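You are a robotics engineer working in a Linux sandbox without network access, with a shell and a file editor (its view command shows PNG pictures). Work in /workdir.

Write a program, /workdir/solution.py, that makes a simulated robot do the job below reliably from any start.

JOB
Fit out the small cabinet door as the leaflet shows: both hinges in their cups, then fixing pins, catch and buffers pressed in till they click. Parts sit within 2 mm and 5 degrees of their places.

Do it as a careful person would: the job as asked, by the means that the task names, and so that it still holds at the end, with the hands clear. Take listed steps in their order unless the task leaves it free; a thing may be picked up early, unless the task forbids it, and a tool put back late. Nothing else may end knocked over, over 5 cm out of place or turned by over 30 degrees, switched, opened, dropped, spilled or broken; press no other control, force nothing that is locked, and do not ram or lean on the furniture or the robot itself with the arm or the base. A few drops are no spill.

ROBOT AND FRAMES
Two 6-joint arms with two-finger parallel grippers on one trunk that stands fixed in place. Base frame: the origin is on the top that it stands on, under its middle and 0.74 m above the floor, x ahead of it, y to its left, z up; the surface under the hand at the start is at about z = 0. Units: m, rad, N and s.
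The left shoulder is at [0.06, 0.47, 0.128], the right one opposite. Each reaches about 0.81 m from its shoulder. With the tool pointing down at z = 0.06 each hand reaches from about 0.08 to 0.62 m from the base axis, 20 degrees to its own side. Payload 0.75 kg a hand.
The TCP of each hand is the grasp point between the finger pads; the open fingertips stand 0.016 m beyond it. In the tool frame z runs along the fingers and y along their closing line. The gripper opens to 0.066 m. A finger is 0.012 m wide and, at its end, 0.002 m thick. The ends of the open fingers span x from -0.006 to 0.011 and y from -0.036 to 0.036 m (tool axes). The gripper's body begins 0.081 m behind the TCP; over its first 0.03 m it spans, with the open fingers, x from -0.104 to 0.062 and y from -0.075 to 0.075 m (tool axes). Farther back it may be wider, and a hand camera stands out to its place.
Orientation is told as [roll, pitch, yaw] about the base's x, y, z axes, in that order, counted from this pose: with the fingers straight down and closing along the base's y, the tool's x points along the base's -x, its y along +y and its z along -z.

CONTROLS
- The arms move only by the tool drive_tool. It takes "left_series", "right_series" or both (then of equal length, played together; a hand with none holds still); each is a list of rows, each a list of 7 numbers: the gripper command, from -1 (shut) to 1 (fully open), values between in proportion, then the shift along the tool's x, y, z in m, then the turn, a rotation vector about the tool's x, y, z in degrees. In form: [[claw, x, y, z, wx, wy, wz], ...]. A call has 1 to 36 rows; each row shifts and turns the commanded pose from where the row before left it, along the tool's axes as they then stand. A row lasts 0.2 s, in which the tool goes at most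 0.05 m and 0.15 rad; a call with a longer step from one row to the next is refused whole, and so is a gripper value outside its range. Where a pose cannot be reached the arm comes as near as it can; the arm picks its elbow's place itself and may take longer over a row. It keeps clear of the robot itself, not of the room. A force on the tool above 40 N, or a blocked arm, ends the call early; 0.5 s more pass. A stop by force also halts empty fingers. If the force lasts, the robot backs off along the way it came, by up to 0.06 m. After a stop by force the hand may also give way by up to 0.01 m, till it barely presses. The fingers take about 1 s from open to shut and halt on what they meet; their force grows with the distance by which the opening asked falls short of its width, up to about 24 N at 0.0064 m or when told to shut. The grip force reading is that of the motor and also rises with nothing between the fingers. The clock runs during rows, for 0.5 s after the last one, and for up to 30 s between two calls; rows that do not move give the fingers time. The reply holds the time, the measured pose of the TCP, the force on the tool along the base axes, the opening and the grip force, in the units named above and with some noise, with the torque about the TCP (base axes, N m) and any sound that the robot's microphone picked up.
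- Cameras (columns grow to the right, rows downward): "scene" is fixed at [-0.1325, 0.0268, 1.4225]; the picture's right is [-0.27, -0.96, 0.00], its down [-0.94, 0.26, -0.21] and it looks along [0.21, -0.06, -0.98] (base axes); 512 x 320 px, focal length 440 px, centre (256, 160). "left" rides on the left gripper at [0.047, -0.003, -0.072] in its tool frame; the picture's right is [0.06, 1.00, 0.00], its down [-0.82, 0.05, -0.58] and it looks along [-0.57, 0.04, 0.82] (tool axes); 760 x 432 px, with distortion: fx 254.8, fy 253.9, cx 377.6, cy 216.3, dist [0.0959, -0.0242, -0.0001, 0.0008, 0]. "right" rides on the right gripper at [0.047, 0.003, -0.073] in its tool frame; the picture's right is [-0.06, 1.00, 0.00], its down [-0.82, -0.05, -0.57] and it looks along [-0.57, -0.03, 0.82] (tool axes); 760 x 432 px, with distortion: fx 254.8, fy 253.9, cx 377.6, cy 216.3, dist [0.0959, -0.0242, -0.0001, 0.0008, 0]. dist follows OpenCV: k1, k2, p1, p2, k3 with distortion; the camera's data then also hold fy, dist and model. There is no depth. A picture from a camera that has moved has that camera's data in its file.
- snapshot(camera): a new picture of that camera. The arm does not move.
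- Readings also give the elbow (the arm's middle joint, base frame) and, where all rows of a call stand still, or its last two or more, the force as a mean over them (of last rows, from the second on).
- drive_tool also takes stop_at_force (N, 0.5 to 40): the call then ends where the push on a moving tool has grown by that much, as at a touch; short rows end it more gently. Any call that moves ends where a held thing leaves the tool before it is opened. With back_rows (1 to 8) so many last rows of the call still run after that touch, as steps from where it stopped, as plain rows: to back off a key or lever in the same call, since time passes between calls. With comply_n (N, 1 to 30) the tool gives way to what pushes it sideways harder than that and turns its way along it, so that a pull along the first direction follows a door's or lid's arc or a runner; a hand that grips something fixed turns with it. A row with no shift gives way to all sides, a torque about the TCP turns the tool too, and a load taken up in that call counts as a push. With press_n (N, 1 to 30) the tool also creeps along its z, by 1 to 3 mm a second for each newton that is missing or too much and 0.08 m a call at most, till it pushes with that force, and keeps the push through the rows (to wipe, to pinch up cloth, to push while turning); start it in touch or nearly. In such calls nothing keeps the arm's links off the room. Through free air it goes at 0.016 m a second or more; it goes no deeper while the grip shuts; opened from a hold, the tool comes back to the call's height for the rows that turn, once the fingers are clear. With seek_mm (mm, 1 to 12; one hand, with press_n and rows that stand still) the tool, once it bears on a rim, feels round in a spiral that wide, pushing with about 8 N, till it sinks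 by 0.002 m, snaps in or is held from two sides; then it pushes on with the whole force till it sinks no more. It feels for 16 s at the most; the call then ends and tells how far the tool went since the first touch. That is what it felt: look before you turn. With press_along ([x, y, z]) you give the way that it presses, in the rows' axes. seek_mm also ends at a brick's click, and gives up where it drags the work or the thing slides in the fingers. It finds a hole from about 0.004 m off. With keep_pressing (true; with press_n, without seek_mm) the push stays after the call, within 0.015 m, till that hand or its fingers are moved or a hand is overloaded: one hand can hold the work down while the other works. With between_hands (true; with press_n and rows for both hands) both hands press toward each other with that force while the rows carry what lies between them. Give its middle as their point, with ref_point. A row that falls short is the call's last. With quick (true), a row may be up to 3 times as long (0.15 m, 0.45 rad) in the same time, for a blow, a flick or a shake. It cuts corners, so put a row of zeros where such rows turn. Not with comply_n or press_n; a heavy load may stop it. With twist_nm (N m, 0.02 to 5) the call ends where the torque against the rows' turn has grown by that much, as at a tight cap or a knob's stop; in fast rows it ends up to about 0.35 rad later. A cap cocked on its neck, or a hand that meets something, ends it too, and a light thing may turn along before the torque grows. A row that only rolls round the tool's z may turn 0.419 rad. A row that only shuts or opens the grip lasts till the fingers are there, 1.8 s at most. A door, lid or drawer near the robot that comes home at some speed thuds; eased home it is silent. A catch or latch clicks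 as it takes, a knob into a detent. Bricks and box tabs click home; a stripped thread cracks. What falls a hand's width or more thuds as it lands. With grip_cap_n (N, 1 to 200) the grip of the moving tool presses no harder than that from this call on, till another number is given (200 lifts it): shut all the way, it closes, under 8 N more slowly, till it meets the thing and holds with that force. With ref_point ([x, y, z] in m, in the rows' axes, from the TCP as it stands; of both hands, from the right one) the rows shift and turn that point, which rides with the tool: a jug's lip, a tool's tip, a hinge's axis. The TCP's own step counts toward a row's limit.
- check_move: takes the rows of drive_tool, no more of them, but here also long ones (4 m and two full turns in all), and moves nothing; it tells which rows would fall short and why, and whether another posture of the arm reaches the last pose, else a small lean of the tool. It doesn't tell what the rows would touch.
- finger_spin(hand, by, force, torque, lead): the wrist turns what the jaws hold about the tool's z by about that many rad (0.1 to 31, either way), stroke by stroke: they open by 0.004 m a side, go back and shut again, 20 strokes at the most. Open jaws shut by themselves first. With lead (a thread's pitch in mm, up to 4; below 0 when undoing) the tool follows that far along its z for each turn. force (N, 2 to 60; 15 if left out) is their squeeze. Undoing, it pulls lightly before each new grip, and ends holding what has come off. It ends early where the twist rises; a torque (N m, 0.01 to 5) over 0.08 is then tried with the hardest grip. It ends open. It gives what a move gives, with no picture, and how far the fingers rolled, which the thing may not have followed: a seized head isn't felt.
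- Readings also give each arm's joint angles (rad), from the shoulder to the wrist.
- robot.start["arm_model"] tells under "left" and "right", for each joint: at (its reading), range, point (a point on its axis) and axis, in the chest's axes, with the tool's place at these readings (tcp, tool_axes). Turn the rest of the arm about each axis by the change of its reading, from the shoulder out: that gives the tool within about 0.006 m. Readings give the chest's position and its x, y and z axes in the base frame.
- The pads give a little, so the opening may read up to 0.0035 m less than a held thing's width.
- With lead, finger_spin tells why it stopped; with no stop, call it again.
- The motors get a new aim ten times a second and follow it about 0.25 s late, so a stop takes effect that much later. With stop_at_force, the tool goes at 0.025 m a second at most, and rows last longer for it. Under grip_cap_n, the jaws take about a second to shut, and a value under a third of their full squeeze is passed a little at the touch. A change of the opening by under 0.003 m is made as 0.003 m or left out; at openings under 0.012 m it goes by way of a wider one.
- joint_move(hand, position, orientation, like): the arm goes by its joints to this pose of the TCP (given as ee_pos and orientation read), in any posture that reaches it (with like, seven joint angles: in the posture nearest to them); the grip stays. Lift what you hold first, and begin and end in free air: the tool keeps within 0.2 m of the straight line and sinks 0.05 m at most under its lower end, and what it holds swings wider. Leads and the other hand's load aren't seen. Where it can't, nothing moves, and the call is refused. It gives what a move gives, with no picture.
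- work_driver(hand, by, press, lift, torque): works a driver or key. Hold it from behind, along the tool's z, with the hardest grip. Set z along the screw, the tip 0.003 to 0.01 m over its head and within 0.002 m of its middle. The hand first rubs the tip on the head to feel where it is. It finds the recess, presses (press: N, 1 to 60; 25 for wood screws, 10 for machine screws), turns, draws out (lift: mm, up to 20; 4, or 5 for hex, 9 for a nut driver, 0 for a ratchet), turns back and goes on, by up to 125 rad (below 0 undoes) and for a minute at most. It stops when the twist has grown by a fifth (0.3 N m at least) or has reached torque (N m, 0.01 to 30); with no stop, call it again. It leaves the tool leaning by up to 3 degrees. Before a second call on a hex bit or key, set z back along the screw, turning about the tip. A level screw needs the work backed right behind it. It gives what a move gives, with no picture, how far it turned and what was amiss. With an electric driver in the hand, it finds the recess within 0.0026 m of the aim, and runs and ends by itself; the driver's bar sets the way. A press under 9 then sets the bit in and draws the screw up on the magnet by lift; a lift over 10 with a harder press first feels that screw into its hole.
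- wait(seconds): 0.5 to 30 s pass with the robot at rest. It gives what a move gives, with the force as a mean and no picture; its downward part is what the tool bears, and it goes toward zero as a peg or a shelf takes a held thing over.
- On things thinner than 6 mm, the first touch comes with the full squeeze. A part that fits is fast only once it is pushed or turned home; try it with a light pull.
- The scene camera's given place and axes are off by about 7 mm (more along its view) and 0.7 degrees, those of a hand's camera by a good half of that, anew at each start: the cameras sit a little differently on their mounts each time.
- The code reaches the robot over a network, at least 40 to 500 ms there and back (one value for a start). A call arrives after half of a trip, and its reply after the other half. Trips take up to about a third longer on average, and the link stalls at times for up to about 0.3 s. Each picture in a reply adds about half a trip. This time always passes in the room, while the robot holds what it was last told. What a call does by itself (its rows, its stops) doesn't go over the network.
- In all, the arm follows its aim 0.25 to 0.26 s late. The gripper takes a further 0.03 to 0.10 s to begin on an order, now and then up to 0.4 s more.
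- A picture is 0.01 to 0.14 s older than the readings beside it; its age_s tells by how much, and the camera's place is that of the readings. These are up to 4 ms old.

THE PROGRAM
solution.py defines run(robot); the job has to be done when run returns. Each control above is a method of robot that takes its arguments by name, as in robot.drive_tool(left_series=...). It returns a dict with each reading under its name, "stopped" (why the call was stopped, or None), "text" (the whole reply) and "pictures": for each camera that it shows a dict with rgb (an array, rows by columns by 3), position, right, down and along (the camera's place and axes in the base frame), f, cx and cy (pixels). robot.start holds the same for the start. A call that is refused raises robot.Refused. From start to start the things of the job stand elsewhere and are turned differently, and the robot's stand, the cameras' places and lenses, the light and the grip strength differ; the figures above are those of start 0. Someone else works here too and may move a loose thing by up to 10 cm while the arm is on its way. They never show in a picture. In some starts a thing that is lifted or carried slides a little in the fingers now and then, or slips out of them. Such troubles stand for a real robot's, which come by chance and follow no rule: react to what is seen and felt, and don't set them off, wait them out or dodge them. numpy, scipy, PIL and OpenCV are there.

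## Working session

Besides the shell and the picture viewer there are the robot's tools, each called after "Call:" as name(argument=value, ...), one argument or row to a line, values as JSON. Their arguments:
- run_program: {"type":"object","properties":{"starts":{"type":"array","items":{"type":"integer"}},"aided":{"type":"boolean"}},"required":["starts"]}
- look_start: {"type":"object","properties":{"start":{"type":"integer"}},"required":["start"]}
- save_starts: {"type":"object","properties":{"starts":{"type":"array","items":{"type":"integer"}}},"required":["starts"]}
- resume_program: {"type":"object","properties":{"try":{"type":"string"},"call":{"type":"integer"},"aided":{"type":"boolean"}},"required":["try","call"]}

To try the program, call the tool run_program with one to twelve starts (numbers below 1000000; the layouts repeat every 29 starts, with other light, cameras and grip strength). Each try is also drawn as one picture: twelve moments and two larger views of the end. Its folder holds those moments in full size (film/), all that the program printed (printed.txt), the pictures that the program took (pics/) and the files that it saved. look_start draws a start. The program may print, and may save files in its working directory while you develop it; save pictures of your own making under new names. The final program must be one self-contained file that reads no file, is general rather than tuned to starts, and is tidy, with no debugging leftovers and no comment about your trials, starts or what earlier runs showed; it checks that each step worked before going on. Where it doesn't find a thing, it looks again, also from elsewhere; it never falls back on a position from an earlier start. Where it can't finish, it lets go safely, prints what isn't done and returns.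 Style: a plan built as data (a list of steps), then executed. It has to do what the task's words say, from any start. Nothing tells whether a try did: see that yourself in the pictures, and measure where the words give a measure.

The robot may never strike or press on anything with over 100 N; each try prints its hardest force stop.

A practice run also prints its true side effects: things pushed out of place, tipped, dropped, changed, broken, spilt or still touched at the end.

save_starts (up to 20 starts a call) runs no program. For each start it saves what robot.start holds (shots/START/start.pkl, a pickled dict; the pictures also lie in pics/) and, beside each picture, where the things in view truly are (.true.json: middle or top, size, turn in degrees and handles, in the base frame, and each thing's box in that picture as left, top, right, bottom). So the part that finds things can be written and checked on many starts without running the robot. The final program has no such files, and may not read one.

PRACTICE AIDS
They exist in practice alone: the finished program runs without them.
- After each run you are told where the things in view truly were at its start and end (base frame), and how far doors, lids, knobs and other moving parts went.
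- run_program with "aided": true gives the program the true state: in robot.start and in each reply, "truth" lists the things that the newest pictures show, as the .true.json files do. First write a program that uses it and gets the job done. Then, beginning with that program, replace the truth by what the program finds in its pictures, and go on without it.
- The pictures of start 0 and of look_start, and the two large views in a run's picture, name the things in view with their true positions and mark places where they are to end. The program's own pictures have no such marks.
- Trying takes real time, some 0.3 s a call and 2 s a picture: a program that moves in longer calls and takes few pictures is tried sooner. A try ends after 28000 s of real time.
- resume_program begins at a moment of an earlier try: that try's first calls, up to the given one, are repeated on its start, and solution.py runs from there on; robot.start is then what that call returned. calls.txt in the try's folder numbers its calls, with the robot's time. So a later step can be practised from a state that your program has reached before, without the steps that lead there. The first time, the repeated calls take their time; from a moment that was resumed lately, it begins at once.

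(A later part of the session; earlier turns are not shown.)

```bash
cd /workdir && ls runs | tail -14 && cat runs/043_start87019/printed.txt | tail -50 && ls runs/043_start87019 && ls runs/043_start87019/pics | wc -l
```

```text
042_start58024
042_start8
043_start87001
043_start87003
043_start87006
043_start87008
043_start87012
043_start87014
043_start87017
043_start87019
043_start87021
043_start87022
043_start87024
043_start87026
fixing pin 1: the pin has moved
fixing pin 1: the pin slipped out of the fingers
fixing pin 1: the pin is not where it was seen
fixing pin 4: the pin is not where it was seen
fixing pin 4: the pin is not where it was seen
fixing pin 4: the pin is not where it was seen
fixing pin 4: the pin is not where it was seen
fixing pin 4: the pin is not where it was seen
fixing pin 4: the pin is not where it was seen
fixing pin 4: the pin is not where it was seen
fixing pin 4: the pin is not where it was seen
fixing pin 4: the pin is not where it was seen
fixing pin 4: the pin is not where it was seen
fixing pin 4: the pin is not where it was seen
fixing pin 4: the pin is not where it was seen
Not done: fixing pin 4, catch, buffer 1, buffer 2
calls.txt
film
film.png
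pics
printed.txt
solution.py
616
```

```bash
cd /workdir && sed -n 700,1130p solution.py
```

```text
             for y, merit in ((0, 0.4), (2.5, 0.2), (-2.5, 0.2)) for roll, upright in rolls[:3]]
    skews = ((20, 5, head + 2.5, 0.25), (40, 4, head + 4, 0.15), (72, middle, length, 0.1))
    askew = [Grip((0, 0, z), rot(X * side * skew * DEG) @ Y, width, merit)
             for side in (1, -1) for skew, z, width, merit in skews]
    return across + along + askew


@dataclass(eq=False)
class Kind:
    name: str
    count: int              # how many the leaflet lists
    solids: list            # convex pieces, as points
    rests: list             # the ways that it lies on a level face, as turns; the usual one first
    grips: list             # the first one is the one that it is fitted with
    leans: tuple            # the hand's lean in degrees when it takes the part to fit it
    proud: float = 0.0      # how far it stands out of its seat till it is pressed
    symmetry: int = 1       # in how many turns about its z it looks the same
    faces: list = None      # the pieces that show in a picture, where others mirror the table
    marks: list = ()        # round marks and holes on those faces
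    colour: str = "grey"
    tone: tuple = (0, 9)    # how light it looks against the door's white

    def __post_init__(self):
        self.faces = self.faces or self.solids
        self.points = np.concatenate(self.solids)
        self.boxes = np.array([[solid.min(axis=0), solid.max(axis=0)] for solid in self.solids])
        self.corners = np.concatenate([block(*box.T / MM) for box in self.boxes])
        self.middle = (self.points.min(axis=0) + self.points.max(axis=0)) / 2
        self.radius = np.linalg.norm(self.points - self.middle, axis=1).max()
        self.depth, self.top = -self.points[:, 2].min(), self.points[:, 2].max()

    def lying(self, place, yaw, rest=None):
        """The pose with its middle over a place on a level face."""
        axes = rot(UP * yaw) @ (self.rests[0] if rest is None else rest)
        lift = -np.min(self.points @ axes[2])
        return frame(place + UP * lift - (axes @ self.middle) * [1, 1, 0], axes)

    def righted(self, pose, up=UP):
        """Of the poses that look the same, the one whose x points most nearly up."""
        step = 2 * np.pi / self.symmetry
        return pose @ frame(axes=rot(UP * step * np.round(bearing(up @ pose[:3, :3]) / step)))

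    def tipped(self, pose):
        """By how much a pose is turned about its y from the usual way to lie."""
        return wrap(bearing(pose[2, [2, 0]]) - bearing(self.rests[0][2, [2, 0]]))

    def odds(self, pose):
        """A factor that favours the usual way to lie over others that look about as good."""
        return 1 - 0.15 * ramp(abs(self.tipped(pose)), 8 * DEG, 60 * DEG)


def lying_over(*degrees):
    return [rot(-Y * angle * DEG) for angle in degrees]


FLANGE = np.concatenate([turned([(4.3, 0), (4.3, 2)], x, y, 12) for x in (-15.8, -6.4) for y in (-30.3, 30.3)])
HINGE = Kind("hinge", 2, [turned([(17.5, -11.5), (17.5, 0)]), FLANGE, block((3.6, 55.4), (-8.1, 8.1), (4, 18.8))],
             rests=lying_over(0, -24),
             grips=[*(Grip((x, 0, 13), Y, 16.2, merit) for x, merit in ((23, 1.0), (36, 0.6), (48, 0.3))),
                    *(Grip((-11.1, y, 1), X, 18, 0.25) for y in (28, -28))],
             leans=(25, 19, 30, 12),
             faces=[block((3.6, 55.4), (-8.1, 8.1), [18.8]), FLANGE],
             marks=[turned([(3.6, 2)], -11, y) for y in (26, -26)] + [turned([(3.9, 18.8)], x) for x in (27.5, 45.4)])
PIN = Kind("pin", 4, [turned([(6, 0), (6, 9), (5.3, 10)]), turned([(3, 0), (3, -9.5), (1.1, -12.6)])],
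           rests=lying_over(90, 180), grips=round_grips(12, 6, 22.6, -1.3), leans=(52, 49), proud=0.0065,
           symmetry=360, colour="black", tone=(0, 0.32))
BUFFER = Kind("buffer", 2, [turned([(7.5, 0), (7.5, 8.6), (4, 10.5)]), turned([(4, 0), (4, -7), (2.5, -9)])],
              rests=lying_over(90, 64, 180), grips=round_grips(15, 8, 19.5, 0.75), leans=(52, 49), proud=0.0025,
              symmetry=360, tone=(0.36, 0.85))
CATCH_CASE = [block((-8, 8), (-23, 23), (0, 12.4)),
              *(turned([(2.5, 0), (2.5, -7), (0.8, -10)], 0, y) for y in (16, -16))]
CATCH = Kind("catch", 1, [*CATCH_CASE, block((-5, 5), (-14, 14), (12.4, 13.6))], rests=lying_over(90, 54, 180),
             grips=[Grip((0, 0, 7), Y, 46), Grip((0, 0, 6.8), UP, 13.6), Grip((0, 0, 6.2), X, 16),
                    Grip((0, 0, 1), Y, 46, 0.4), Grip((0, 0, 12), Y, 46, 0.4),
                    *(Grip((0, y, 1.8), UP, 23.6, 0.3) for y in (16, -16))],
             leans=(52, 49), proud=0.003, symmetry=2, faces=CATCH_CASE, colour="red")


@dataclass(eq=False)
class Part:
    kind: Kind
    pose: np.ndarray
    match: float = 0.0      # the share of its outline that the pictures bore out

    @property
    def place(self):
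        return carry(self.pose, self.kind.middle)

    @property
    def bodies(self):
        return [carry(self.pose, solid) for solid in self.kind.solids]

    @property
    def bottom(self):
        return carry(self.pose, self.kind.points)[:, 2].min()


def hull(pixels):
    """Indices of the points on their convex outline, in the order that keeps it on the right."""
    return cv2.convexHull(np.float32(pixels), returnPoints=False)[:, 0]


def outline(view, kind, pose):
    """Points of a part that lie on an edge in the picture, and the edge's outward direction there."""
    rings = [piece[hull(view.project(carry(pose, piece)))] for piece in [*kind.faces, *kind.marks]]
    corners = [view.project(carry(pose, ring)) for ring in rings]
    sides = [np.roll(ring, -1, axis=0) - ring for ring in corners]
    normals = [unit(side[:, ::-1] * [1, -1]) for side in sides]
    points, across = [], []
    for index, ring in enumerate(rings):
        lengths = np.r_[0, np.cumsum(np.linalg.norm(sides[index], axis=1))]
        count = int(np.clip(lengths[-1] / 2.5, 8, 90))
        at = np.interp((np.arange(count) + 0.5) / count * lengths[-1], lengths, np.arange(len(lengths)))
        first, share = np.minimum(at.astype(int), len(ring) - 1), at[:, None] % 1
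        spots = ring[first] * (1 - share) + np.roll(ring, -1, axis=0)[first] * share
        beyond = view.project(carry(pose, spots)) + normals[index][first]
        shown = np.ones(count, bool)
        for other in range(len(kind.faces) if index < len(kind.faces) else 0):
            depth = np.einsum("nmi,mi->nm", beyond[:, None] - corners[other], normals[other]).max(axis=1)
            shown &= (depth > 0.5) | (other == index)
        points.append(spots[shown])
        across.append(normals[index][first][shown])
    return np.concatenate(points), np.concatenate(across)


def part_edges(view, kind, pixels, across, reach):
    """Near each pixel of an outline: the offset of the clearest edge, its strength, and if it is in view."""
    offsets = np.arange(-reach - 1.5, reach + 1.6, 0.5)
    spots = pixels[:, None] + offsets[:, None] * across[:, None]
    light = sample(view.light, spots, 0)
    tint = sample(-2.5 * view.redness if kind.colour == "red" else view.warmth, spots, 0)
    step = (light[:, 4:] - light[:, :-4]) / (light.mean(axis=1, keepdims=True) + 15)
    step = (step if kind.colour == "black" else np.abs(step)) + 1.2 * (tint[:, 4:] - tint[:, :-4])
    rows = np.arange(len(pixels))
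    peak = 1 + np.argmax(step[:, 1:-1] * (1 - 0.4 * (offsets[3:-3] / reach) ** 2), axis=1)
    before, top, after = (step[rows, peak + k] for k in (-1, 0, 1))
    between = np.clip(0.25 * (before - after) / np.minimum(before - 2 * top + after, -1e-6), -0.5, 0.5)
    return offsets[2:-2][peak] + between, top, sample(view.free, pixels, 0) > 0.99


def fit_part(views, kind, pose, spread, reach=4.0):
    """Bring a pose onto the edges in some views; spread is how far it may be off, as a 6 x 6 root."""
    guess, bloom = pose, 0.0
    prior = np.diag(np.r_[np.zeros(6), 0.4 ** -2])
    prior[:6, :6] = np.linalg.inv(spread @ spread.T)
    for reach in np.round(np.geomspace(reach, 2, 2 + int(reach / 2)) * 2) / 2:
        seen = []
        for view in views:
            points, across = outline(view, kind, pose)
            pixels = view.project(carry(pose, points))
            offset, strength, shown = part_edges(view, kind, pixels, across, reach)
            seen.append((view, points[shown], (pixels + offset[:, None] * across)[shown], across[shown],
                         ramp(strength[shown], 0.03, 0.12), shown.mean()))

        def misses(change):
            moved = nudged(pose, change[:6])
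            return np.concatenate([np.sum((view.project(carry(moved, points)) - edges) * across, axis=1)
                                   for view, points, edges, across, *_ in seen]) + bloom + change[6]

        clear = np.concatenate([entry[4] for entry in seen])
        if len(clear) < 8:
            return Part(kind, guess)
        for tolerance in reach / np.array([2, 3, 4]):
            miss, slope = gradient(misses, 7)
            trust = 0.5 * clear / (1 + (miss / tolerance) ** 2) / tolerance ** 2
            step = -np.linalg.solve(slope.T @ (slope * trust[:, None]) + prior,
                                    slope.T @ (trust * miss) + prior @ np.r_[twist_between(guess, pose), bloom])
            pose, bloom = nudged(pose, step[:6]), bloom + step[6]
    in_view = max(entry[5] for entry in seen)
    return Part(kind, pose, np.mean(clear * (np.abs(miss) < 1.0)) * ramp(in_view, 0.2, 0.8))


def fit_beside(views, part):
    """The best fit of a part that has missed its seat, and lies or stands on the face around it."""
    kind, seat = part.kind, part.pose[:3, 3]
    poses = [kind.lying(seat, yaw * DEG) for yaw in range(0, 360, 30)] + [kind.lying(seat, 0, np.eye(3))]
    heads = [seat + step for step in block(range(-14, 15, 7), range(-14, 15, 7), [0]) if np.linalg.norm(step) < 0.016]
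    guesses = [shifted(pose, (head - carry(pose, UP * kind.top / 2)) * [1, 1, 0]) for pose in poses for head in heads]
    return best_first(fit_part(views, kind, guess, leeway(3, 1, 4, 15), 6) for guess in guesses)[0]


def silhouette(view, kind, pose):
    return [cv2.convexHull(np.float32(view.project(carry(pose, face)))) for face in kind.faces]


def likeness(view, kind, on_door):
    """For each pixel, from 0 to 1, how much it looks like this kind of part and not like what lies under it."""
    if kind.colour == "red":
        return ramp(view.redness, 0.04, 0.10) * view.free
    white = morphed(view.light, cv2.MORPH_CLOSE, 61) + 1
    if kind.colour == "black":
        stands_out = ramp(view.light / white, 0.93, 0.78)
    elif kind is HINGE:
        rough = ramp(morphed(view.light, cv2.MORPH_GRADIENT, 3) / white, 0.04, 0.08)
        stands_out = morphed(rough * on_door * view.free, cv2.MORPH_CLOSE, 15)
    else:
        crisp = convex_patches((view.crispness > 0.018) * morphed(on_door * view.free, cv2.MORPH_ERODE, 13), 8)
        stands_out = morphed(convex_patches(morphed(crisp, cv2.MORPH_DILATE, 15), 0), cv2.MORPH_ERODE, 19)
    grey = ramp(view.warmth, 0.32, 0.16) * ramp(view.redness, -0.14, -0.08)
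    return (grey * np.where(on_door, stands_out, 1) * view.free).astype(np.float32)


def edge_field(light):
    """The edges' directions as doubled angles, so that their sign does not count."""
    slope = slopes(light)
    doubled = (slope / (np.abs(slope) + 1e-6)) ** 2 * ramp(np.abs(slope) / (light + 15), 0.01, 0.04)
    return cv2.GaussianBlur(np.dstack([doubled.real, doubled.imag]).astype(np.float32), (0, 0), 1.5)


def match_blob(view, kind, features, box, level):
    """The lying poses that best explain the patch in a box of the picture, each with its score."""
    centre = box[:2] + box[2:] / 2
    found = []
    for rest, yaw in itertools.product(kind.rests, range(0, 360, 10 if kind is HINGE else 15)):
        if abs(rest[2, 2]) > 0.99 and yaw * kind.symmetry >= 360:
            continue
        pose = kind.lying(UP * level, yaw * DEG, rest)
        height = carry(pose, np.concatenate(kind.faces).mean(axis=0))[2]
        start = view.on_level(centre, height)
        pose = shifted(pose, start * [1, 1, 0])
        shapes = silhouette(view, kind, pose)
        corners = np.concatenate(shapes)[:, 0]
        low = np.floor(corners.min(axis=0)) - 5
        size = np.int32(corners.max(axis=0) - low + 6)
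        if size.max() > 360:
            continue
        inside = np.zeros(size[::-1], np.float32)
        for shape in shapes:
            cv2.fillPoly(inside, [np.int32((shape - low) * 16)], 1, shift=4)
        around = cv2.dilate(inside, np.ones((7, 7))) - inside
        edges = edge_field(100 * inside + 50)
        template = np.dstack([inside / inside.sum() - 0.7 * around / around.sum(), 0.6 * edges / np.sum(edges ** 2)])
        play = np.int32(np.abs(box[2:] - size + 10) / 2 + 0.12 * size + 2)
        window = cv2.warpAffine(features, np.c_[np.eye(2), play - low], tuple(size + 2 * play), flags=cv2.INTER_NEAREST)
        _, score, _, shift = cv2.minMaxLoc(cv2.matchTemplate(window, template, cv2.TM_CCORR))
        found.append((score * kind.odds(pose), shifted(pose, view.on_level(centre + shift - play, height) - start)))
    return sorted(found, key=lambda entry: -entry[0])


def resemblance(view, part, like):
    """How well the pixels within a part's outline suit it, from 0 to 1."""
    shapes = silhouette(view, part.kind, part.pose)
    inside = view.filled(shapes) * view.free > 0
    around = (view.filled(shapes, 14) - view.filled(shapes, 6)) * view.free > 0
    if not inside.any() or not around.any():
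        return 0.0
    white = view.light * np.where(view.warmth > 0.2, np.where(view.redness < -0.05, 1.4, 2.2), 1)
    tone = np.median(view.light[inside]) / (np.percentile(white[around], 65) + 1)
    darkest, lightest = part.kind.tone
    return (ramp(like[inside].mean(), 0.3, 0.7)
            * ramp(tone, darkest - 0.15, darkest) * ramp(tone, lightest + 0.15, lightest))


def best_first(parts):
    return sorted(parts, key=lambda part: -part.match)


def distinct(parts):
    """Of parts that take up the same room, only the first."""
    def clash(first, second):
        return (np.linalg.norm((first.place - second.place)[:2]) < 0.009
                or box_distance(carry(inverse(first.pose), second.place[None]), first.kind.boxes)[0] < 0.004)

    kept = []
    for part in parts:
        if not any(clash(other, part) for other in kept):
            kept.append(part)
    return kept


def levelled(part, level):
    """The part lying flat on a level face where it nearly does; else None."""
    tilt = np.cross(max((part.pose[:3, :3] @ rest[2] for rest in part.kind.rests), key=lambda up: up[2]), UP)
    pose = nudged(part.pose, np.r_[0, 0, 0, tilt])
    pose = shifted(pose, part.place - carry(pose, part.kind.middle))
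    gap = Part(part.kind, pose).bottom - level
    if np.linalg.norm(tilt) * part.kind.radius < 0.0025 and gap < 0.0025 and (gap > -0.005 or not level):
        return shifted(pose, -UP * gap)
    return None


def find_parts(view, door, wanted, kind):
    """The parts of a kind that lie loose in a view, at places for which wanted(place) holds."""
    like = likeness(view, kind, view.filled([view.around(carry(door, DOOR_RIM))], 2))
    edges = edge_field(view.light) * (view.free * ramp(view.crispness, 0.004, 0.014))[..., None]
    joined = morphed(morphed(like > 0.6, cv2.MORPH_CLOSE, 9 if kind is HINGE else 1), cv2.MORPH_OPEN, 4)
    found = []
    for *box, area in cv2.connectedComponentsWithStats(np.uint8(joined))[2][1:]:
        box = np.array(box, float)
        centre = box[:2] + box[2:] / 2
        level = DOOR_TOP * (from_rim(door, view.on_level(centre, DOOR_TOP)) < 0)
        place = view.on_level(centre, level + 0.008)
        usual = sum(map(cv2.contourArea, silhouette(view, kind, kind.lying(place - UP * 0.008, 0))))
        if not 0.2 < area / (usual + 1) < 4 or not wanted(place):
            continue
        for _ in range(1 + int(area / usual / 1.3)):
            tried = [fit_part([view], kind, pose, leeway(4, 1, 4, 10), 5 if kind is HINGE else 3)
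                     for score, pose in match_blob(view, kind, np.dstack([like, edges]), box, level)[:4]
                     if score > 0.45]
            tried = [Part(kind, part.pose, part.match * kind.odds(part.pose) * resemblance(view, part, like))
                     for part in tried]
            part = max(tried, key=lambda part: part.match, default=None)
            if part is None or part.match < 0.4:
                break
            like = like * (1 - view.filled(silhouette(view, kind, part.pose), 1))
            found.append(part)
    return found


# ---------------------------------------------------------------- the bench

CELL = 0.002
GROUND = np.stack(np.meshgrid(np.arange(-0.1, 0.72, CELL), np.arange(-0.76, 0.76, CELL), [0.0],
                              indexing="ij"), -1)[:, :, 0]
RACK_TOP = 0.018
LEAFLET_HALF = np.array([0.0965, 0.21])
LEAFLET_TOP = 0.265
# The robot's round pieces: radius and height to keep clear of, and the radius that shows at the top.
TRUNK = [(0.05, 0.05, 0.05), (0.045, 2.0, 0.045)]
ARM_FOOT = [(0.109, 0.084, 0.07), (0.064, 0.11, 0.06), (0.04, 0.17, 0.04)]
LINK_RADII = np.array([0.045, 0.04, 0.04, 0.04, 0.04, 0.045, 0.04, 0.032])
FINGER_DEPTHS = (16, 13, 9, 4, -2, -9, -17, -26, -35, -47, -55, -68, -81)
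# The gripper's rail, its motor block and its camera, as balls in the tool's axes.
BODY = np.vstack([np.insert(block((-32, 0, 32), np.linspace(-75, 75, 9), (-81, -115)), 3, 0.004, axis=1),
                  np.insert(block((-104, -88, -70, -50), (-25, -8, 8, 25), (-81, -108, -135)), 3, 0.004, axis=1),
                  np.array([[56, -8, -85, 17], [56, 8, -85, 17]]) * MM])


def on_ground(image, points):
    return sample(image, (points[..., 1::-1] - GROUND[0, 0, 1::-1]) / CELL, 0)


def outside(mask):
    """For each cell of the ground, how far it lies outside a mask; below 0 within it."""
    cells = ndimage.distance_transform_edt(~mask) - ndimage.distance_transform_edt(mask)
    return np.float32(CELL * (cells - 0.5 * np.sign(cells)))


def beside_or_above(aside, above):
    return np.hypot(np.maximum(aside, 0), np.maximum(above, 0)) + np.minimum(np.maximum(aside, above), 0)


class Bench:
    """What stands and lies on the table, as far as it has been seen."""

    def __init__(self, door, arms):
        self.door = door
        self.posts = np.array([(0, 0, *body) for body in TRUNK]
                              + [(*arm.shoulder[:2], *body) for arm in arms for body in ARM_FOOT])
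        self.loose, self.fitted = [], []
        self.votes = np.zeros((3, *GROUND.shape[:2]))
        self.leaflet = door @ frame([DOOR_HALF[0] + LEAFLET_HALF[0] + 0.01, 0, -DOOR_TOP])
        self.leaflet_width = 0.38      # till it has been found
        self.from_racks = np.ones(GROUND.shape[:2], np.float32)
        self.from_walls = outside(np.abs(GROUND[..., 1]) > 0.58)

    def add(self, view):
        """Let a picture vote on which cells are bare table and which are racks."""
        yellow = np.float32((view.warmth > 0.3) & (view.redness < -0.05))
        wood = np.float32((view.warmth > 0.25) & (view.redness > -0.08))
        foot, top = view.project(GROUND + UP * 0.002), view.project(GROUND + UP * 0.012)
        steep = view.pose[2, 3] / np.linalg.norm(GROUND - view.pose[:3, 3], axis=2)
        weight = sample(view.free, foot, 0) * sample(view.free, top, 0) * steep ** 8
        self.votes += weight * np.array([np.ones_like(weight), sample(wood, foot, 0),
                                         sample(yellow, foot, 0) * sample(yellow, top, 0)])

    def map_out(self):
        """Turn the votes into racks, walls and the leaflet's place."""
        seen = self.votes[0] > 1e-4
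        wood, yellow = self.votes[1:] / (self.votes[0] + 1e-9) > 0.5
        racks = convex_patches(morphed(yellow, cv2.MORPH_OPEN, 3), 20)
        self.from_racks = outside(racks & (from_rim(self.door, GROUND) > 0))
        nearest_seen = tuple(ndimage.distance_transform_edt(~seen, return_distances=False, return_indices=True))
        covered = morphed(~(wood | yellow)[nearest_seen], cv2.MORPH_OPEN, 21) > 0
        walls = covered & (np.abs(GROUND[..., 1]) > 0.5) & (GROUND[..., 0] > 0.22)
        walls[GROUND[:, 0, 0] <= 0.22] = walls[np.abs(GROUND[:, 0, 0] - 0.25).argmin()]
        self.from_walls = outside(walls | (np.abs(GROUND[..., 1]) > 0.72))
        self.find_leaflet(np.float32(covered) - 0.5)

    def find_leaflet(self, covered):
        """Match the front half of its foot to the covered patch behind the door."""
        grid = np.stack(np.meshgrid(np.arange(-0.021, 0.1, 0.006), np.arange(-0.249, 0.25, 0.006), [0]), -1)
        grid = grid.reshape(-1, 3)
        sign = np.where((grid[:, 0] > 0) & (np.abs(grid[:, 1]) < LEAFLET_HALF[1]), 1.0, -1.0)
        grid[:, 0] -= LEAFLET_HALF[0]
        best = np.r_[self.leaflet[:2, 3] + [0.05, 0], 0]
        changes = np.array(list(itertools.product(np.linspace(-1, 1, 11), repeat=3))) * [0.08, 0.2, 0.3]
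        for reach in (1.0, 0.2, 0.05):
            tried = best + reach * changes
            scores = [on_ground(covered, carry(frame([x, y, 0], rot(UP * yaw)), grid)) @ sign for x, y, yaw in tried]
            best = tried[np.argmax(scores)]
        self.leaflet, self.leaflet_width = frame([*best[:2], 0], rot(UP * best[2])), LEAFLET_HALF[1]

    def level(self, points):
        """The height of the face under points."""
        return np.where(from_rim(self.door, points) < 0, DOOR_TOP, 0.0)

    def forget(self, part):
        self.loose, self.fitted = ([other for other in parts if other is not part]
                                   for parts in (self.loose, self.fitted))

    def missing(self, kind):
        return kind.count - sum(part.kind is kind for part in self.fitted)

    def parts(self):
        """The fitted parts, and the loose ones that are to be believed: clear enough, and not too many."""
        believed = []
        for part in best_first(self.loose):
            spare = self.missing(part.kind) - sum(other.kind is part.kind for other in believed)
            if self.missing(part.kind) and part.match > (0.5 if spare > 0 else 0.75):
                believed.append(part)
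        return self.fitted + believed

    def from_leaflet(self, points):
        """How far points are from the leaflet, which stands like a tent; all behind its ridge counts as taken."""
        x, y, z = carry(inverse(self.leaflet), points).T
        slope = unit(np.array([LEAFLET_TOP, LEAFLET_HALF[0]]))
        return beside_or_above(np.abs(y) - self.leaflet_width,
                               np.maximum((-x - LEAFLET_HALF[0]) * slope[0] + z * slope[1], z - LEAFLET_TOP))

    def from_tall(self, points):
        """How far points are from the walls and the leaflet, less a margin."""
        return np.minimum(on_ground(self.from_walls, points), self.from_leaflet(points)) - 0.004

    def from_robot(self, points):
        """How far points are from the robot's trunk and the feet of its arms."""
        aside = np.linalg.norm(points[:, None, :2] - self.posts[:, :2], axis=2) - self.posts[:, 2]
        return beside_or_above(aside, points[:, 2:] - self.posts[:, 3]).min(axis=1)

    def from_low(self, points, ignore=()):
        """How far points are from the racks, the door's sides and the parts."""
```

```bash
cd /workdir && sed -n 1130,1560p solution.py
```

```text
        """How far points are from the racks, the door's sides and the parts."""
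        rim = from_rim(self.door, points)
        distance = np.minimum(beside_or_above(on_ground(self.from_racks, points), points[:, 2] - RACK_TOP),
                              np.where(rim > 0, beside_or_above(rim, points[:, 2] - DOOR_TOP), 1))
        for part in self.parts():
            near = np.linalg.norm(points - part.place, axis=1) < part.kind.radius + 0.04
            if near.any() and part not in ignore:
                apart = box_distance(carry(inverse(part.pose), points[near]), part.kind.boxes)
                distance[near] = np.minimum(distance[near], apart)
        return distance

    def bodies(self):
        """The leaflet and the robot's fixed pieces, each as points on a convex body."""
        heights = np.linspace(0, 1, 12)
        leaflet = np.array([(side * (1 - up) * LEAFLET_HALF[0], y * LEAFLET_HALF[1], up * LEAFLET_TOP)
                            for side in (1, -1) for y in np.linspace(-1, 1, 9) for up in heights])
        posts = [turned(np.linspace((radius - 4, 0), (shown, min(top, 400)), 12), x, y)
                 for x, y, radius, top, shown in self.posts / MM]
        return [carry(self.leaflet, leaflet), *posts]

    def could_lie(self, place):
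        """Whether a loose part could be at this place."""
        point = np.r_[place[:2], 0.004][None]
        return -0.03 < place[0] < 0.66 and self.from_tall(point)[0] > 0.002 and self.from_robot(point)[0] > -0.012

    def clearance(self, arm, q, width, held=None, ignore=()):
        """How much room the arm has to spare; its fingertips may come close to the face under them.

        The robot keeps off itself by its readings, so that room is needed in the read pose too.
        That room and the room to the tall things count half, since they are less sure.
        """
        elbow, wrist, tool = arm.links(q)
        corner = arm.shoulder + rot(UP * q[0]) @ rot(Y * q[1]) @ UP * arm.upper * np.cos(arm.crook)
        links = np.vstack([np.linspace(elbow, wrist, 6), (wrist + tool[:3, 3] - 0.13 * tool[:3, 2]) / 2, corner])
        links = carry(arm.base_error(arm.calibration), links)
        spare = np.min(np.minimum(self.from_tall(links), links[:, 2] - 0.03) - LINK_RADII)

        fingers = np.concatenate([finger_points(width, side, FINGER_DEPTHS, 4) for side in (1, -1)])
        load = carry(held.pose, held.kind.corners) if held else np.zeros((0, 3))
        hand = np.concatenate([fingers, load, BODY[:, :3]])
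        points = carry(arm.true_pose(q), hand)
        points[:len(fingers), 2] += 0.004 * (fingers[:, 2] > 0.008)
        radii = np.r_[np.zeros(len(fingers) + len(load)), BODY[:, 3]]
        sure = [points[:, 2] - self.level(points), self.from_low(points, ignore), self.from_robot(points) + 0.008]
        unsure = [self.from_tall(points), self.from_robot(carry(tool, hand)) + 0.005]
        return min(spare, np.min(sure - radii), 0.5 * np.min(unsure - radii))


# ---------------------------------------------------------------- choosing poses and ways

HOVER = 0.022               # how far over its work the hand stops to look
RELEASE_GAP = 0.004
# Bends of the shoulder and the elbow that lift a way over what is under it, the smallest first.
DETOURS = sorted((np.array([0, shoulder, elbow, 0, 0, 0]) for shoulder in (0, -0.07, -0.15, -0.3, -0.5, 0.15)
                  for elbow in (0, -0.08, -0.18, -0.35, -0.6, 0.2)), key=np.linalg.norm)
GRIP_LEANS = (0, 12, -12, 24, -24, 36, -34, 48, -42, 54)
# The hand's axes for pressing, each with its lean.
STANCES = [(tool_axes(azimuth * DEG, lean * DEG, side * DEG), lean) for azimuth in range(0, 360, 15)
           for lean in GRIP_LEANS for side in (0, 12, -12, 24, -24, 36, -36)]


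def ranked(options):
    """The options that have a score above zero in their first place, the best first."""
    return sorted((option for option in options if option[0] > 0), key=lambda option: -option[0])


def fingertip_height(tool, width):
    return min(carry(tool, finger_points(width, side, (16,)))[:, 2].min() for side in (1, -1))


@dataclass(eq=False)
class Hold:
    """One way for an arm to take a part."""
    arm: Arm
    grip: Grip
    flip: int
    lean: float
    gap: float

    @property
    def opening(self):
        return self.grip.width * MM + 2 * self.gap

    def tool(self, part):
        across = self.flip * part.pose[:3, :3] @ self.grip.axis
        down = unit(across[2] * across - UP)
        axes = np.c_[np.cross(across, down), across, down] @ rot(-Y * self.lean)
        contact = np.array([3 + 4 * self.lean, 0, 10]) * MM
        tool = frame(carry(part.pose, np.array(self.grip.centre) * MM) - axes @ contact, axes)
        return shifted(tool, UP * max(0, part.bottom + 0.0012 - fingertip_height(tool, self.opening)))

    def held(self, part):
        """The part in the tool's axes."""
        return Part(part.kind, part.kind.righted(inverse(self.tool(part)) @ part.pose, -UP))


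class Planner:
    """Lists what the arms can do on the bench, the easiest way first."""

    def __init__(self, bench, arms):
        self.bench, self.arms = bench, arms

    def ease(self, arm, tool, width, rise=0.0, ignore=(), room=0.006):
        """From 0 to 1, how freely the arm takes a pose, and the one that much over it."""
        joints = [arm.joints_for(shifted(tool, UP * height)) for height in {0.0, rise}]
        slack = ramp(min(map(arm.slack, joints)), 0.01, 0.15)
        return slack and np.sqrt(slack) * ramp(min(self.bench.clearance(arm, q, width, ignore=ignore)
                                                   for q in joints), 0.0005, room)

    def routes(self, arm, goal, width, held=None):
        """Ways to some joint positions that keep clear of things, the lowest first."""
        def room(q):
            return self.bench.clearance(arm, q, width, held) if arm.slack(q) > -0.04 else -1.0

        shares = np.linspace(0, 1, 2 * len(arm.joint_line(arm.q, goal)) + 6)
        line = arm.q + shares[:, None] * (goal - arm.q)
        arch = np.sin(np.pi * shares) ** 0.8
        ends = np.interp(shares, [0, 0.15, 0.85, 1], [min(room(arm.q), 0.012), 0.012, 0.012, min(room(goal), 0.012)])
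        for give, detour in itertools.product((0.002, 0.008), DETOURS):
            path = line + arch[:, None] * detour
            if all(room(path[k]) > ends[k] - give for k in np.argsort(-arch)):
                yield arm.in_rows(path)

    def viewpoints(self, place, distance, arms, wish):
        """Tool poses that show a place from some distance; wish(arm, axes, ray) rates each from 0 to 1."""
        options = []
        for arm, azimuth, lean in itertools.product(arms, range(0, 360, 20), (12, 0, -12, -24, -36, -48, 25)):
            axes = tool_axes(bearing(place - arm.shoulder) + azimuth * DEG, lean * DEG)
            ray = axes @ rot(-Y * 12 * DEG) @ UP
            tool = frame(place - distance * ray - axes @ arm.mount()[:3, 3], axes)
            rating = wish(arm, axes, ray)
            options.append((rating and rating * self.ease(arm, tool, OPENING, room=0.015), arm, tool))
        return ranked(options)

    def fetchings(self, part):
        """Ways to take a part in order to move it."""
        options, grips = [], part.kind.grips
        if part.kind.symmetry > 2 and abs(part.pose[2, 2]) > 0.95:
            grips = [replace(grips[0], axis=heading(angle * DEG)) for angle in range(0, 180, 15)]
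        for grip in sorted((grip for grip in grips if abs(part.pose[2, :3] @ grip.axis) < 0.6),
                           key=lambda grip: -grip.merit):
            if sum(score > grip.merit for score, _ in options) >= 14:
                break
            for arm, flip, lean in itertools.product(self.arms, (1, -1), GRIP_LEANS):
                holds = [Hold(arm, grip, flip, lean * DEG, gap * MM) for gap in (6.5, 4, 2.5)]
                merit = grip.merit * np.cos(lean * DEG) ** 2
                options += ranked((merit * self.ease(arm, hold.tool(part), hold.opening, HOVER), hold)
                                  for hold in holds)[:1]
        return ranked(options)

    def outlook(self, arm, tool):
        """From 0.5 to 1, how well the hand's camera sees the door's rim beyond the fingertips."""
        right, down, along = carry(inverse(tool @ arm.mount()) @ self.bench.door, DOOR_RIM).T
        return ramp(np.sum((np.abs(right) < 1.4 * along) & (np.abs(down + 0.5 * along) < 0.3 * along)), -12, 12)

    def seatings(self, arm, held, seat, width, ignore=()):
        """Ways to bring a held part to its seat, each as the seat's pose turned to suit."""
        options = []
        for turn in np.arange(0, 360, max(15, 360 // held.kind.symmetry)) * DEG:
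            goal = seat @ frame(axes=rot(UP * turn))
            tool = goal @ inverse(held.pose)
            tool = shifted(tool, UP * stop_height(tool, goal))
            ease = self.ease(arm, tool, width + 2 * RELEASE_GAP, 0.03, ignore)
            options.append((ease * self.outlook(arm, shifted(tool, UP * held.kind.depth)), goal))
        return ranked(options)

    def fitting_holds(self, part, seat):
        """The holds in which an arm can bring a part of this kind to a seat."""
        options = []
        for arm, (rank, lean) in itertools.product(self.arms, enumerate(part.kind.leans)):
            hold = Hold(arm, part.kind.grips[0], 1, lean * DEG, 0.0065)
            ways = self.seatings(arm, hold.held(Part(part.kind, part.kind.lying(np.zeros(3), 0))), seat,
                                 hold.grip.width * MM, [part])
            options.append((ways[0][0] * 0.9 ** rank if ways else 0, hold))
        return ranked(options)

    def direct_holds(self, part, fitting_holds):
        """Those of the holds that take a part from the door as it lies, leaning to suit where it is tipped."""
        if not self.bench.level(part.place) or abs(part.pose[2, 1]) > 0.15:
            return []
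        holds = [(score, replace(hold, lean=hold.lean + part.kind.tipped(part.pose))) for score, hold in fitting_holds]
        eases = [self.ease(hold.arm, hold.tool(part), hold.opening, HOVER) for _, hold in holds]
        return ranked((score * ease, hold) for (score, hold), ease in zip(holds, eases) if ease > 0.2)

    def spots(self, part, holds):
        """Free poses on the door for a part to lie in, rated by how well one of the holds takes it there."""
        options = []
        for x, y in itertools.product((-0.01, -0.04, 0.015), (0, -0.055, 0.055)):
            lying = [Part(part.kind, self.bench.door @ part.kind.lying(np.array([x, y, 0]), yaw))
                     for yaw in np.arange(0, 360, 15) * DEG]
            scores = np.array([max((score * self.ease(hold.arm, hold.tool(spot), hold.opening, HOVER, [part])
                                    for score, hold in holds[:2]), default=0) for spot in lying])
            for spot, score in zip(lying, ndimage.minimum_filter1d(scores, 3, mode="wrap") + 0.3 * scores):
                room = self.bench.from_low(carry(spot.pose, spot.kind.corners), [part]).min()
                options.append(((score + 0.02) * ramp(room, 0.004, 0.02) * (1 - np.hypot(x, y)), spot.pose))
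        return ranked(options)

    def placings(self, arm, held, width, spots, ignore=()):
        """Ways to lay a held part down in one of the spots."""
        options = [(0, None)]
        for score, spot in spots:
            if score > 0.7 * max(option[0] for option in options):
                tool = spot @ inverse(held.pose)
                options.append((score * self.ease(arm, tool, width + 2 * RELEASE_GAP, HOVER, ignore), spot))
        return ranked(options)

    def pressings(self, top, wish=lambda axes: 1.0):
        """Tool poses with the shut fingertips on a point; wish(axes) rates each from 0 to 1."""
        options = []
        for merit, axes, lean in ranked((wish(axes) * axes[2, 2] ** 6 * (1 - 0.01 * abs(lean)), axes, lean)
                                        for axes, lean in STANCES):
            if sum(option[0] > merit for option in options) >= 20:
                break
            tool = frame(top - axes @ (np.array([3 + 4.5 * np.sign(lean), 0, 16]) * MM), axes)
            options += ranked((merit * self.ease(arm, shifted(tool, UP * 0.004), 0.0, 0.03), arm, tool)
                              for arm in self.arms)
        return ranked(options)

    def draggings(self, part):
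        """Tool poses with the fingertips on a part's back, best astride it and both at one height."""
        grip = part.kind.grips[0]
        back = np.r_[carry(part.pose, np.array(grip.centre) * MM)[:2], carry(part.pose, part.kind.points)[:, 2].max()]
        return self.pressings(back, lambda axes: (0.05 + (axes[:, 1] @ part.pose[:3, :3] @ grip.axis) ** 6)
                              * (1 - abs(axes[2, 1])) ** 4)

    def straddle(self, arm, tool, part):
        """How far to open the fingertips on a part's back: less, where that gives them room."""
        def merit(width):
            return min(self.bench.clearance(arm, arm.joints_for(tool), width, ignore=[part]), 0.001) + 0.05 * width

        return max(np.array([0.65, 0.5, 0.35]) * min(part.kind.grips[0].width, 15) * MM, key=merit)

    def way_out(self, part):
        """The short shift that gives a part the most room; of equal ones, that toward the door's middle."""
        def room(shift):
            corners = carry(part.pose, part.kind.corners) + shift
            return min(self.bench.from_low(corners, [part]).min(), 0.3 * self.bench.from_tall(corners).min(),
                       0.3 * self.bench.from_robot(corners).min(), 0.02)

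        inward = unit(self.bench.door[:3, 3] - part.place)
        return max((0.022 * heading(angle * DEG) for angle in range(0, 360, 15)),
                   key=lambda shift: room(shift / 3) + room(shift) + 0.1 * shift @ inward)


def stop_height(tool, seat):
    """How far short of its seat a part has to be let go, for the fingertips to stay off the face."""
    return max(0.0, seat[2, 3] + 0.0012 - fingertip_height(tool, 0.02))


# ---------------------------------------------------------------- moving and looking

# Poses from which the left hand sights the door to calibrate itself; the right one mirrors them.
# Each is a place, then azimuth, lean, side lean and roll in degrees.
CALIBRATION_POSES = [((0.25, 0.17, 0.22), 50, 0, 0, 0), ((0.27, 0.08, 0.13), 62, -12, 0, 0),
                     ((0.25, 0.04, 0.12), 60, 30, 0, 0), ((0.30, 0.05, 0.13), 60, 0, 0, -70),
                     ((0.24, 0.04, 0.13), 60, 10, -25, 40), ((0.30, 0.05, 0.13), 55, 10, 25, 0),
                     ((0.27, -0.02, 0.15), 60, 35, 0, 150), ((0.27, 0.02, 0.11), 60, 15, 0, -120)]
# Places that each hand looks at to survey its half of the table: distance from its shoulder, degrees inward.
SURVEY_PLACES = [(0.28, 5), (0.17, 15), (0.17, 80), (0.28, 45), (0.28, 85), (0.40, 82), (0.52, 76),
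                 (0.40, 45), (0.50, 32), (0.52, 8), (0.40, 8)]
DOOR_WHITE = block(np.linspace(-70, 50, 7), np.linspace(-100, 100, 9), [0])


class Eyes:
    """Takes the hands around the bench and keeps track of what their cameras show."""

    def __init__(self, robot):
        self.arms = [Arm(robot, side) for side in ("left", "right")]
        self.bench = self.planner = None
        self.surveys = 0

    def park(self, arm):
        """Take an arm to its own side, high over the table; from a tight place it first edges out."""
        goal = frame([0.30, arm.outward * 0.40, 0.23], tool_axes(-arm.outward * 10 * DEG))
        if np.linalg.norm(twist_between(goal, arm.pose)) < 0.1:
            return
        if self.bench is None:
            arm.follow(arm.joint_line(arm.q, arm.joints_at(goal)))
            return
        for _ in range(4):
            if self.move(arm, goal):
                return
            arm.slide(shifted(arm.pose, 0.025 * unit((goal - arm.pose)[:3, 3] + 0.2 * UP)))
        raise Trouble(f"the {arm.side} arm finds no way back")

    def move(self, arm, tool, opening=None, then=None):
        """Go to a pose, from which another can be reached; False where there is no such way."""
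        opening = arm.opening if opening is None else opening
        goals = [arm.joints_for(pose) for pose in (tool, tool if then is None else then)]
        if min(map(arm.slack, goals)) < -0.02:
            return False
        width = arm.width if arm.held else min(opening, arm.width)
        for path in itertools.islice(self.planner.routes(arm, goals[0], width, arm.held), 0, 9, 3):
            if opening < arm.opening - 0.003:
                arm.open_to(opening)
            anywhere, at_end = arm.objections(path + goals[1:])
            if at_end:
                return False
            if not anywhere:
                break
        else:
            return False
        arm.drift, arm.opening = np.eye(4), min(opening, arm.opening)
        arrived = arm.follow(path)
        off = np.linalg.norm((tool - arm.pose)[:3, 3])
        if not arrived and off > 0.015:
            raise Trouble(f"the {arm.side} arm was stopped on its way")
        if off > 0.005:
            arm.slide(tool)
        if opening > arm.opening:
            arm.open_to(opening)
            return then is None or not arm.objections(goals[1:])[0]
        return True

    def travel(self, arm, tool, opening=None, then=None):
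        """Move one arm, with the other out of its way."""
        self.park(self.arms[arm is self.arms[0]])
        return self.move(arm, tool, opening, then)

    def calibrate(self):
        """Find the door, and from views of it how each arm and its camera differ from their readings."""
        for arm in self.arms:
            self.park(arm)
        door = None
        for arm in self.arms:
            door = self.study_door(arm, door)
            self.park(arm)
            if len(arm.sightings) < 5:
                raise Trouble(f"the {arm.side} hand's camera cannot make out the door")
        self.bench = Bench(self.anchor(door), self.arms)
        self.planner = Planner(self.bench, self.arms)

    def study_door(self, arm, door):
        """Let one hand sight the door from many poses, again where that failed; gives the door's pose."""
        poses, whites = list(CALIBRATION_POSES), []
        for pose in 2 * poses:
            place, azimuth, lean, side, roll = pose
            axes = tool_axes(-arm.outward * azimuth * DEG, lean * DEG, arm.outward * side * DEG)
            tool = frame(np.array(place) * [1, arm.outward, 1], axes @ rot(UP * arm.outward * roll * DEG))
            if door is not None:
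                tool = shifted(tool, (door[:3, 3] - X * 0.3) * [0.6, 0.5, 0])
            nearer = (arm.joints_for(shifted(tool, k * np.array([-3, 10 * arm.outward, 0]) * MM)) for k in range(12))
            goal = next((q for q in nearer if arm.slack(q) > 0.02), None)
            if pose not in poses or goal is None:
                continue
            arm.follow(arm.joint_line(arm.q, goal))
            if not arm.sightings:
                arm.white = colour_cast(arm.snapshot().rgb * arm.white, 0.2)
            view = arm.snapshot()
            if not arm.sightings:
                seen, share = rough_door(view)
                if share < 0.4:
                    continue
                door = seen if door is None else door
                view.pose = door @ inverse(seen) @ view.pose
            doubt = (8 * MM, 2.5 * DEG) if len(arm.sightings) < 3 else (4 * MM, 1.5 * DEG)
            view.pose, information, count = sight_door(view, door, *doubt)
            if count > 50:
                poses.remove(pose)
                arm.learn(view, information)
                pixels = view.project(carry(door, DOOR_WHITE))
                whites += list(sample(view.rgb, pixels[sample(view.free, pixels, 0) == 1]) * arm.white)
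        arm.white = colour_cast(np.array(whites), 1.0)
        return door

    def anchor(self, door):
        """Shift the door, and all that was measured on it, till the shoulders stand where they should."""
        told = np.array([arm.shoulder for arm in self.arms])
        found = told + [arm.calibration[:3] for arm in self.arms]
        turn = rot(UP * wrap(bearing(told[0] - told[1]) - bearing(found[0] - found[1])))
        change = frame((told.mean(axis=0) - turn @ found.mean(axis=0)) * [1, 1, 0], turn)
        for arm in self.arms:
            arm.sightings = [(q, change @ seen, root) for q, seen, root in arm.sightings]
            arm.calibrate()
        return change @ door

    def look(self, arm):
        """A picture; where it shows the door, that tells more exactly where the hand is."""
        view = arm.snapshot()
        parts = self.bench.parts()
        if arm.held:
            parts.append(Part(arm.held.kind, arm.true_pose(view.q) @ arm.held.pose))
        hidden = [view.around(body) for part in parts for body in part.bodies]
        pose, _, count = sight_door(view, self.bench.door, 1.2 * MM, 0.25 * DEG, hidden)
        arm.drift = np.eye(4)
        if count >= 20 and from_rim(self.bench.door, arm.pose[:3, 3]) < 0.03:
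            arm.drift, view.pose = pose @ inverse(view.pose), pose
        return view

    def look_at(self, place, distance, wish, arms):
        for _, arm, tool in self.planner.viewpoints(place, distance, arms, wish)[:12]:
            if self.travel(arm, tool, OPENING):
                return self.look(arm)
        return None

    def parts_in(self, sights, reach):
        """The loose parts in some views, each within some reach of the place that it was taken of."""
        def search(view, near, kind, known):
            def wanted(place):
                return (np.linalg.norm(place - near) < reach and unit(place - view.pose[:3, 3])[2] < -0.55
                        and self.bench.could_lie(place))

            bodies = self.bench.bodies() + [body for part in self.bench.fitted + known for body in part.bodies]
            if kind is PIN:     # it stands out even on a hinge's flange
                bodies = [body for body in bodies if np.abs(body[:, 2] - DOOR_TOP).max() > 0.003]
            view = copy.copy(view)
            view.free = view.free * (1 - view.filled([view.around(body) for body in bodies], 2))
            return find_parts(view, self.bench.door, wanted, kind) if self.bench.missing(kind) else []

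        hinges = distinct(best_first([part for sight in sights for part in search(*sight, HINGE, [])]))
        hinges = hinges[:self.bench.missing(HINGE)]
        return distinct(hinges + best_first([part for sight in sights for kind in (CATCH, BUFFER, PIN)
                                             for part in search(*sight, kind, hinges)]))

    def survey(self):
        """Look over the whole table, each time from other places, and list the loose parts anew."""
        farther, around = [(0, 0), (0.05, 18), (-0.04, -10)][self.surveys % 3]
        self.surveys += 1
        views = []
        for arm, (radius, angle) in itertools.product(self.arms, SURVEY_PLACES):
            outward = heading(-arm.outward * min(angle + around, 95) * DEG)
            place = arm.shoulder * [1, 1, 0] + (radius + farther) * outward
            view = self.look_at(place, 0.26, lambda _, axes, ray: ramp(-axes[:, 0] @ outward, 0.3, 1) * ray[2] ** 4,
                                [arm])
            if view:
                self.bench.add(view)
                views.append((view, place))
        self.bench.map_out()
        self.bench.loose = self.parts_in(views, 0.3)

    def close_view(self, part, unlike=None, back=0.0):
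```

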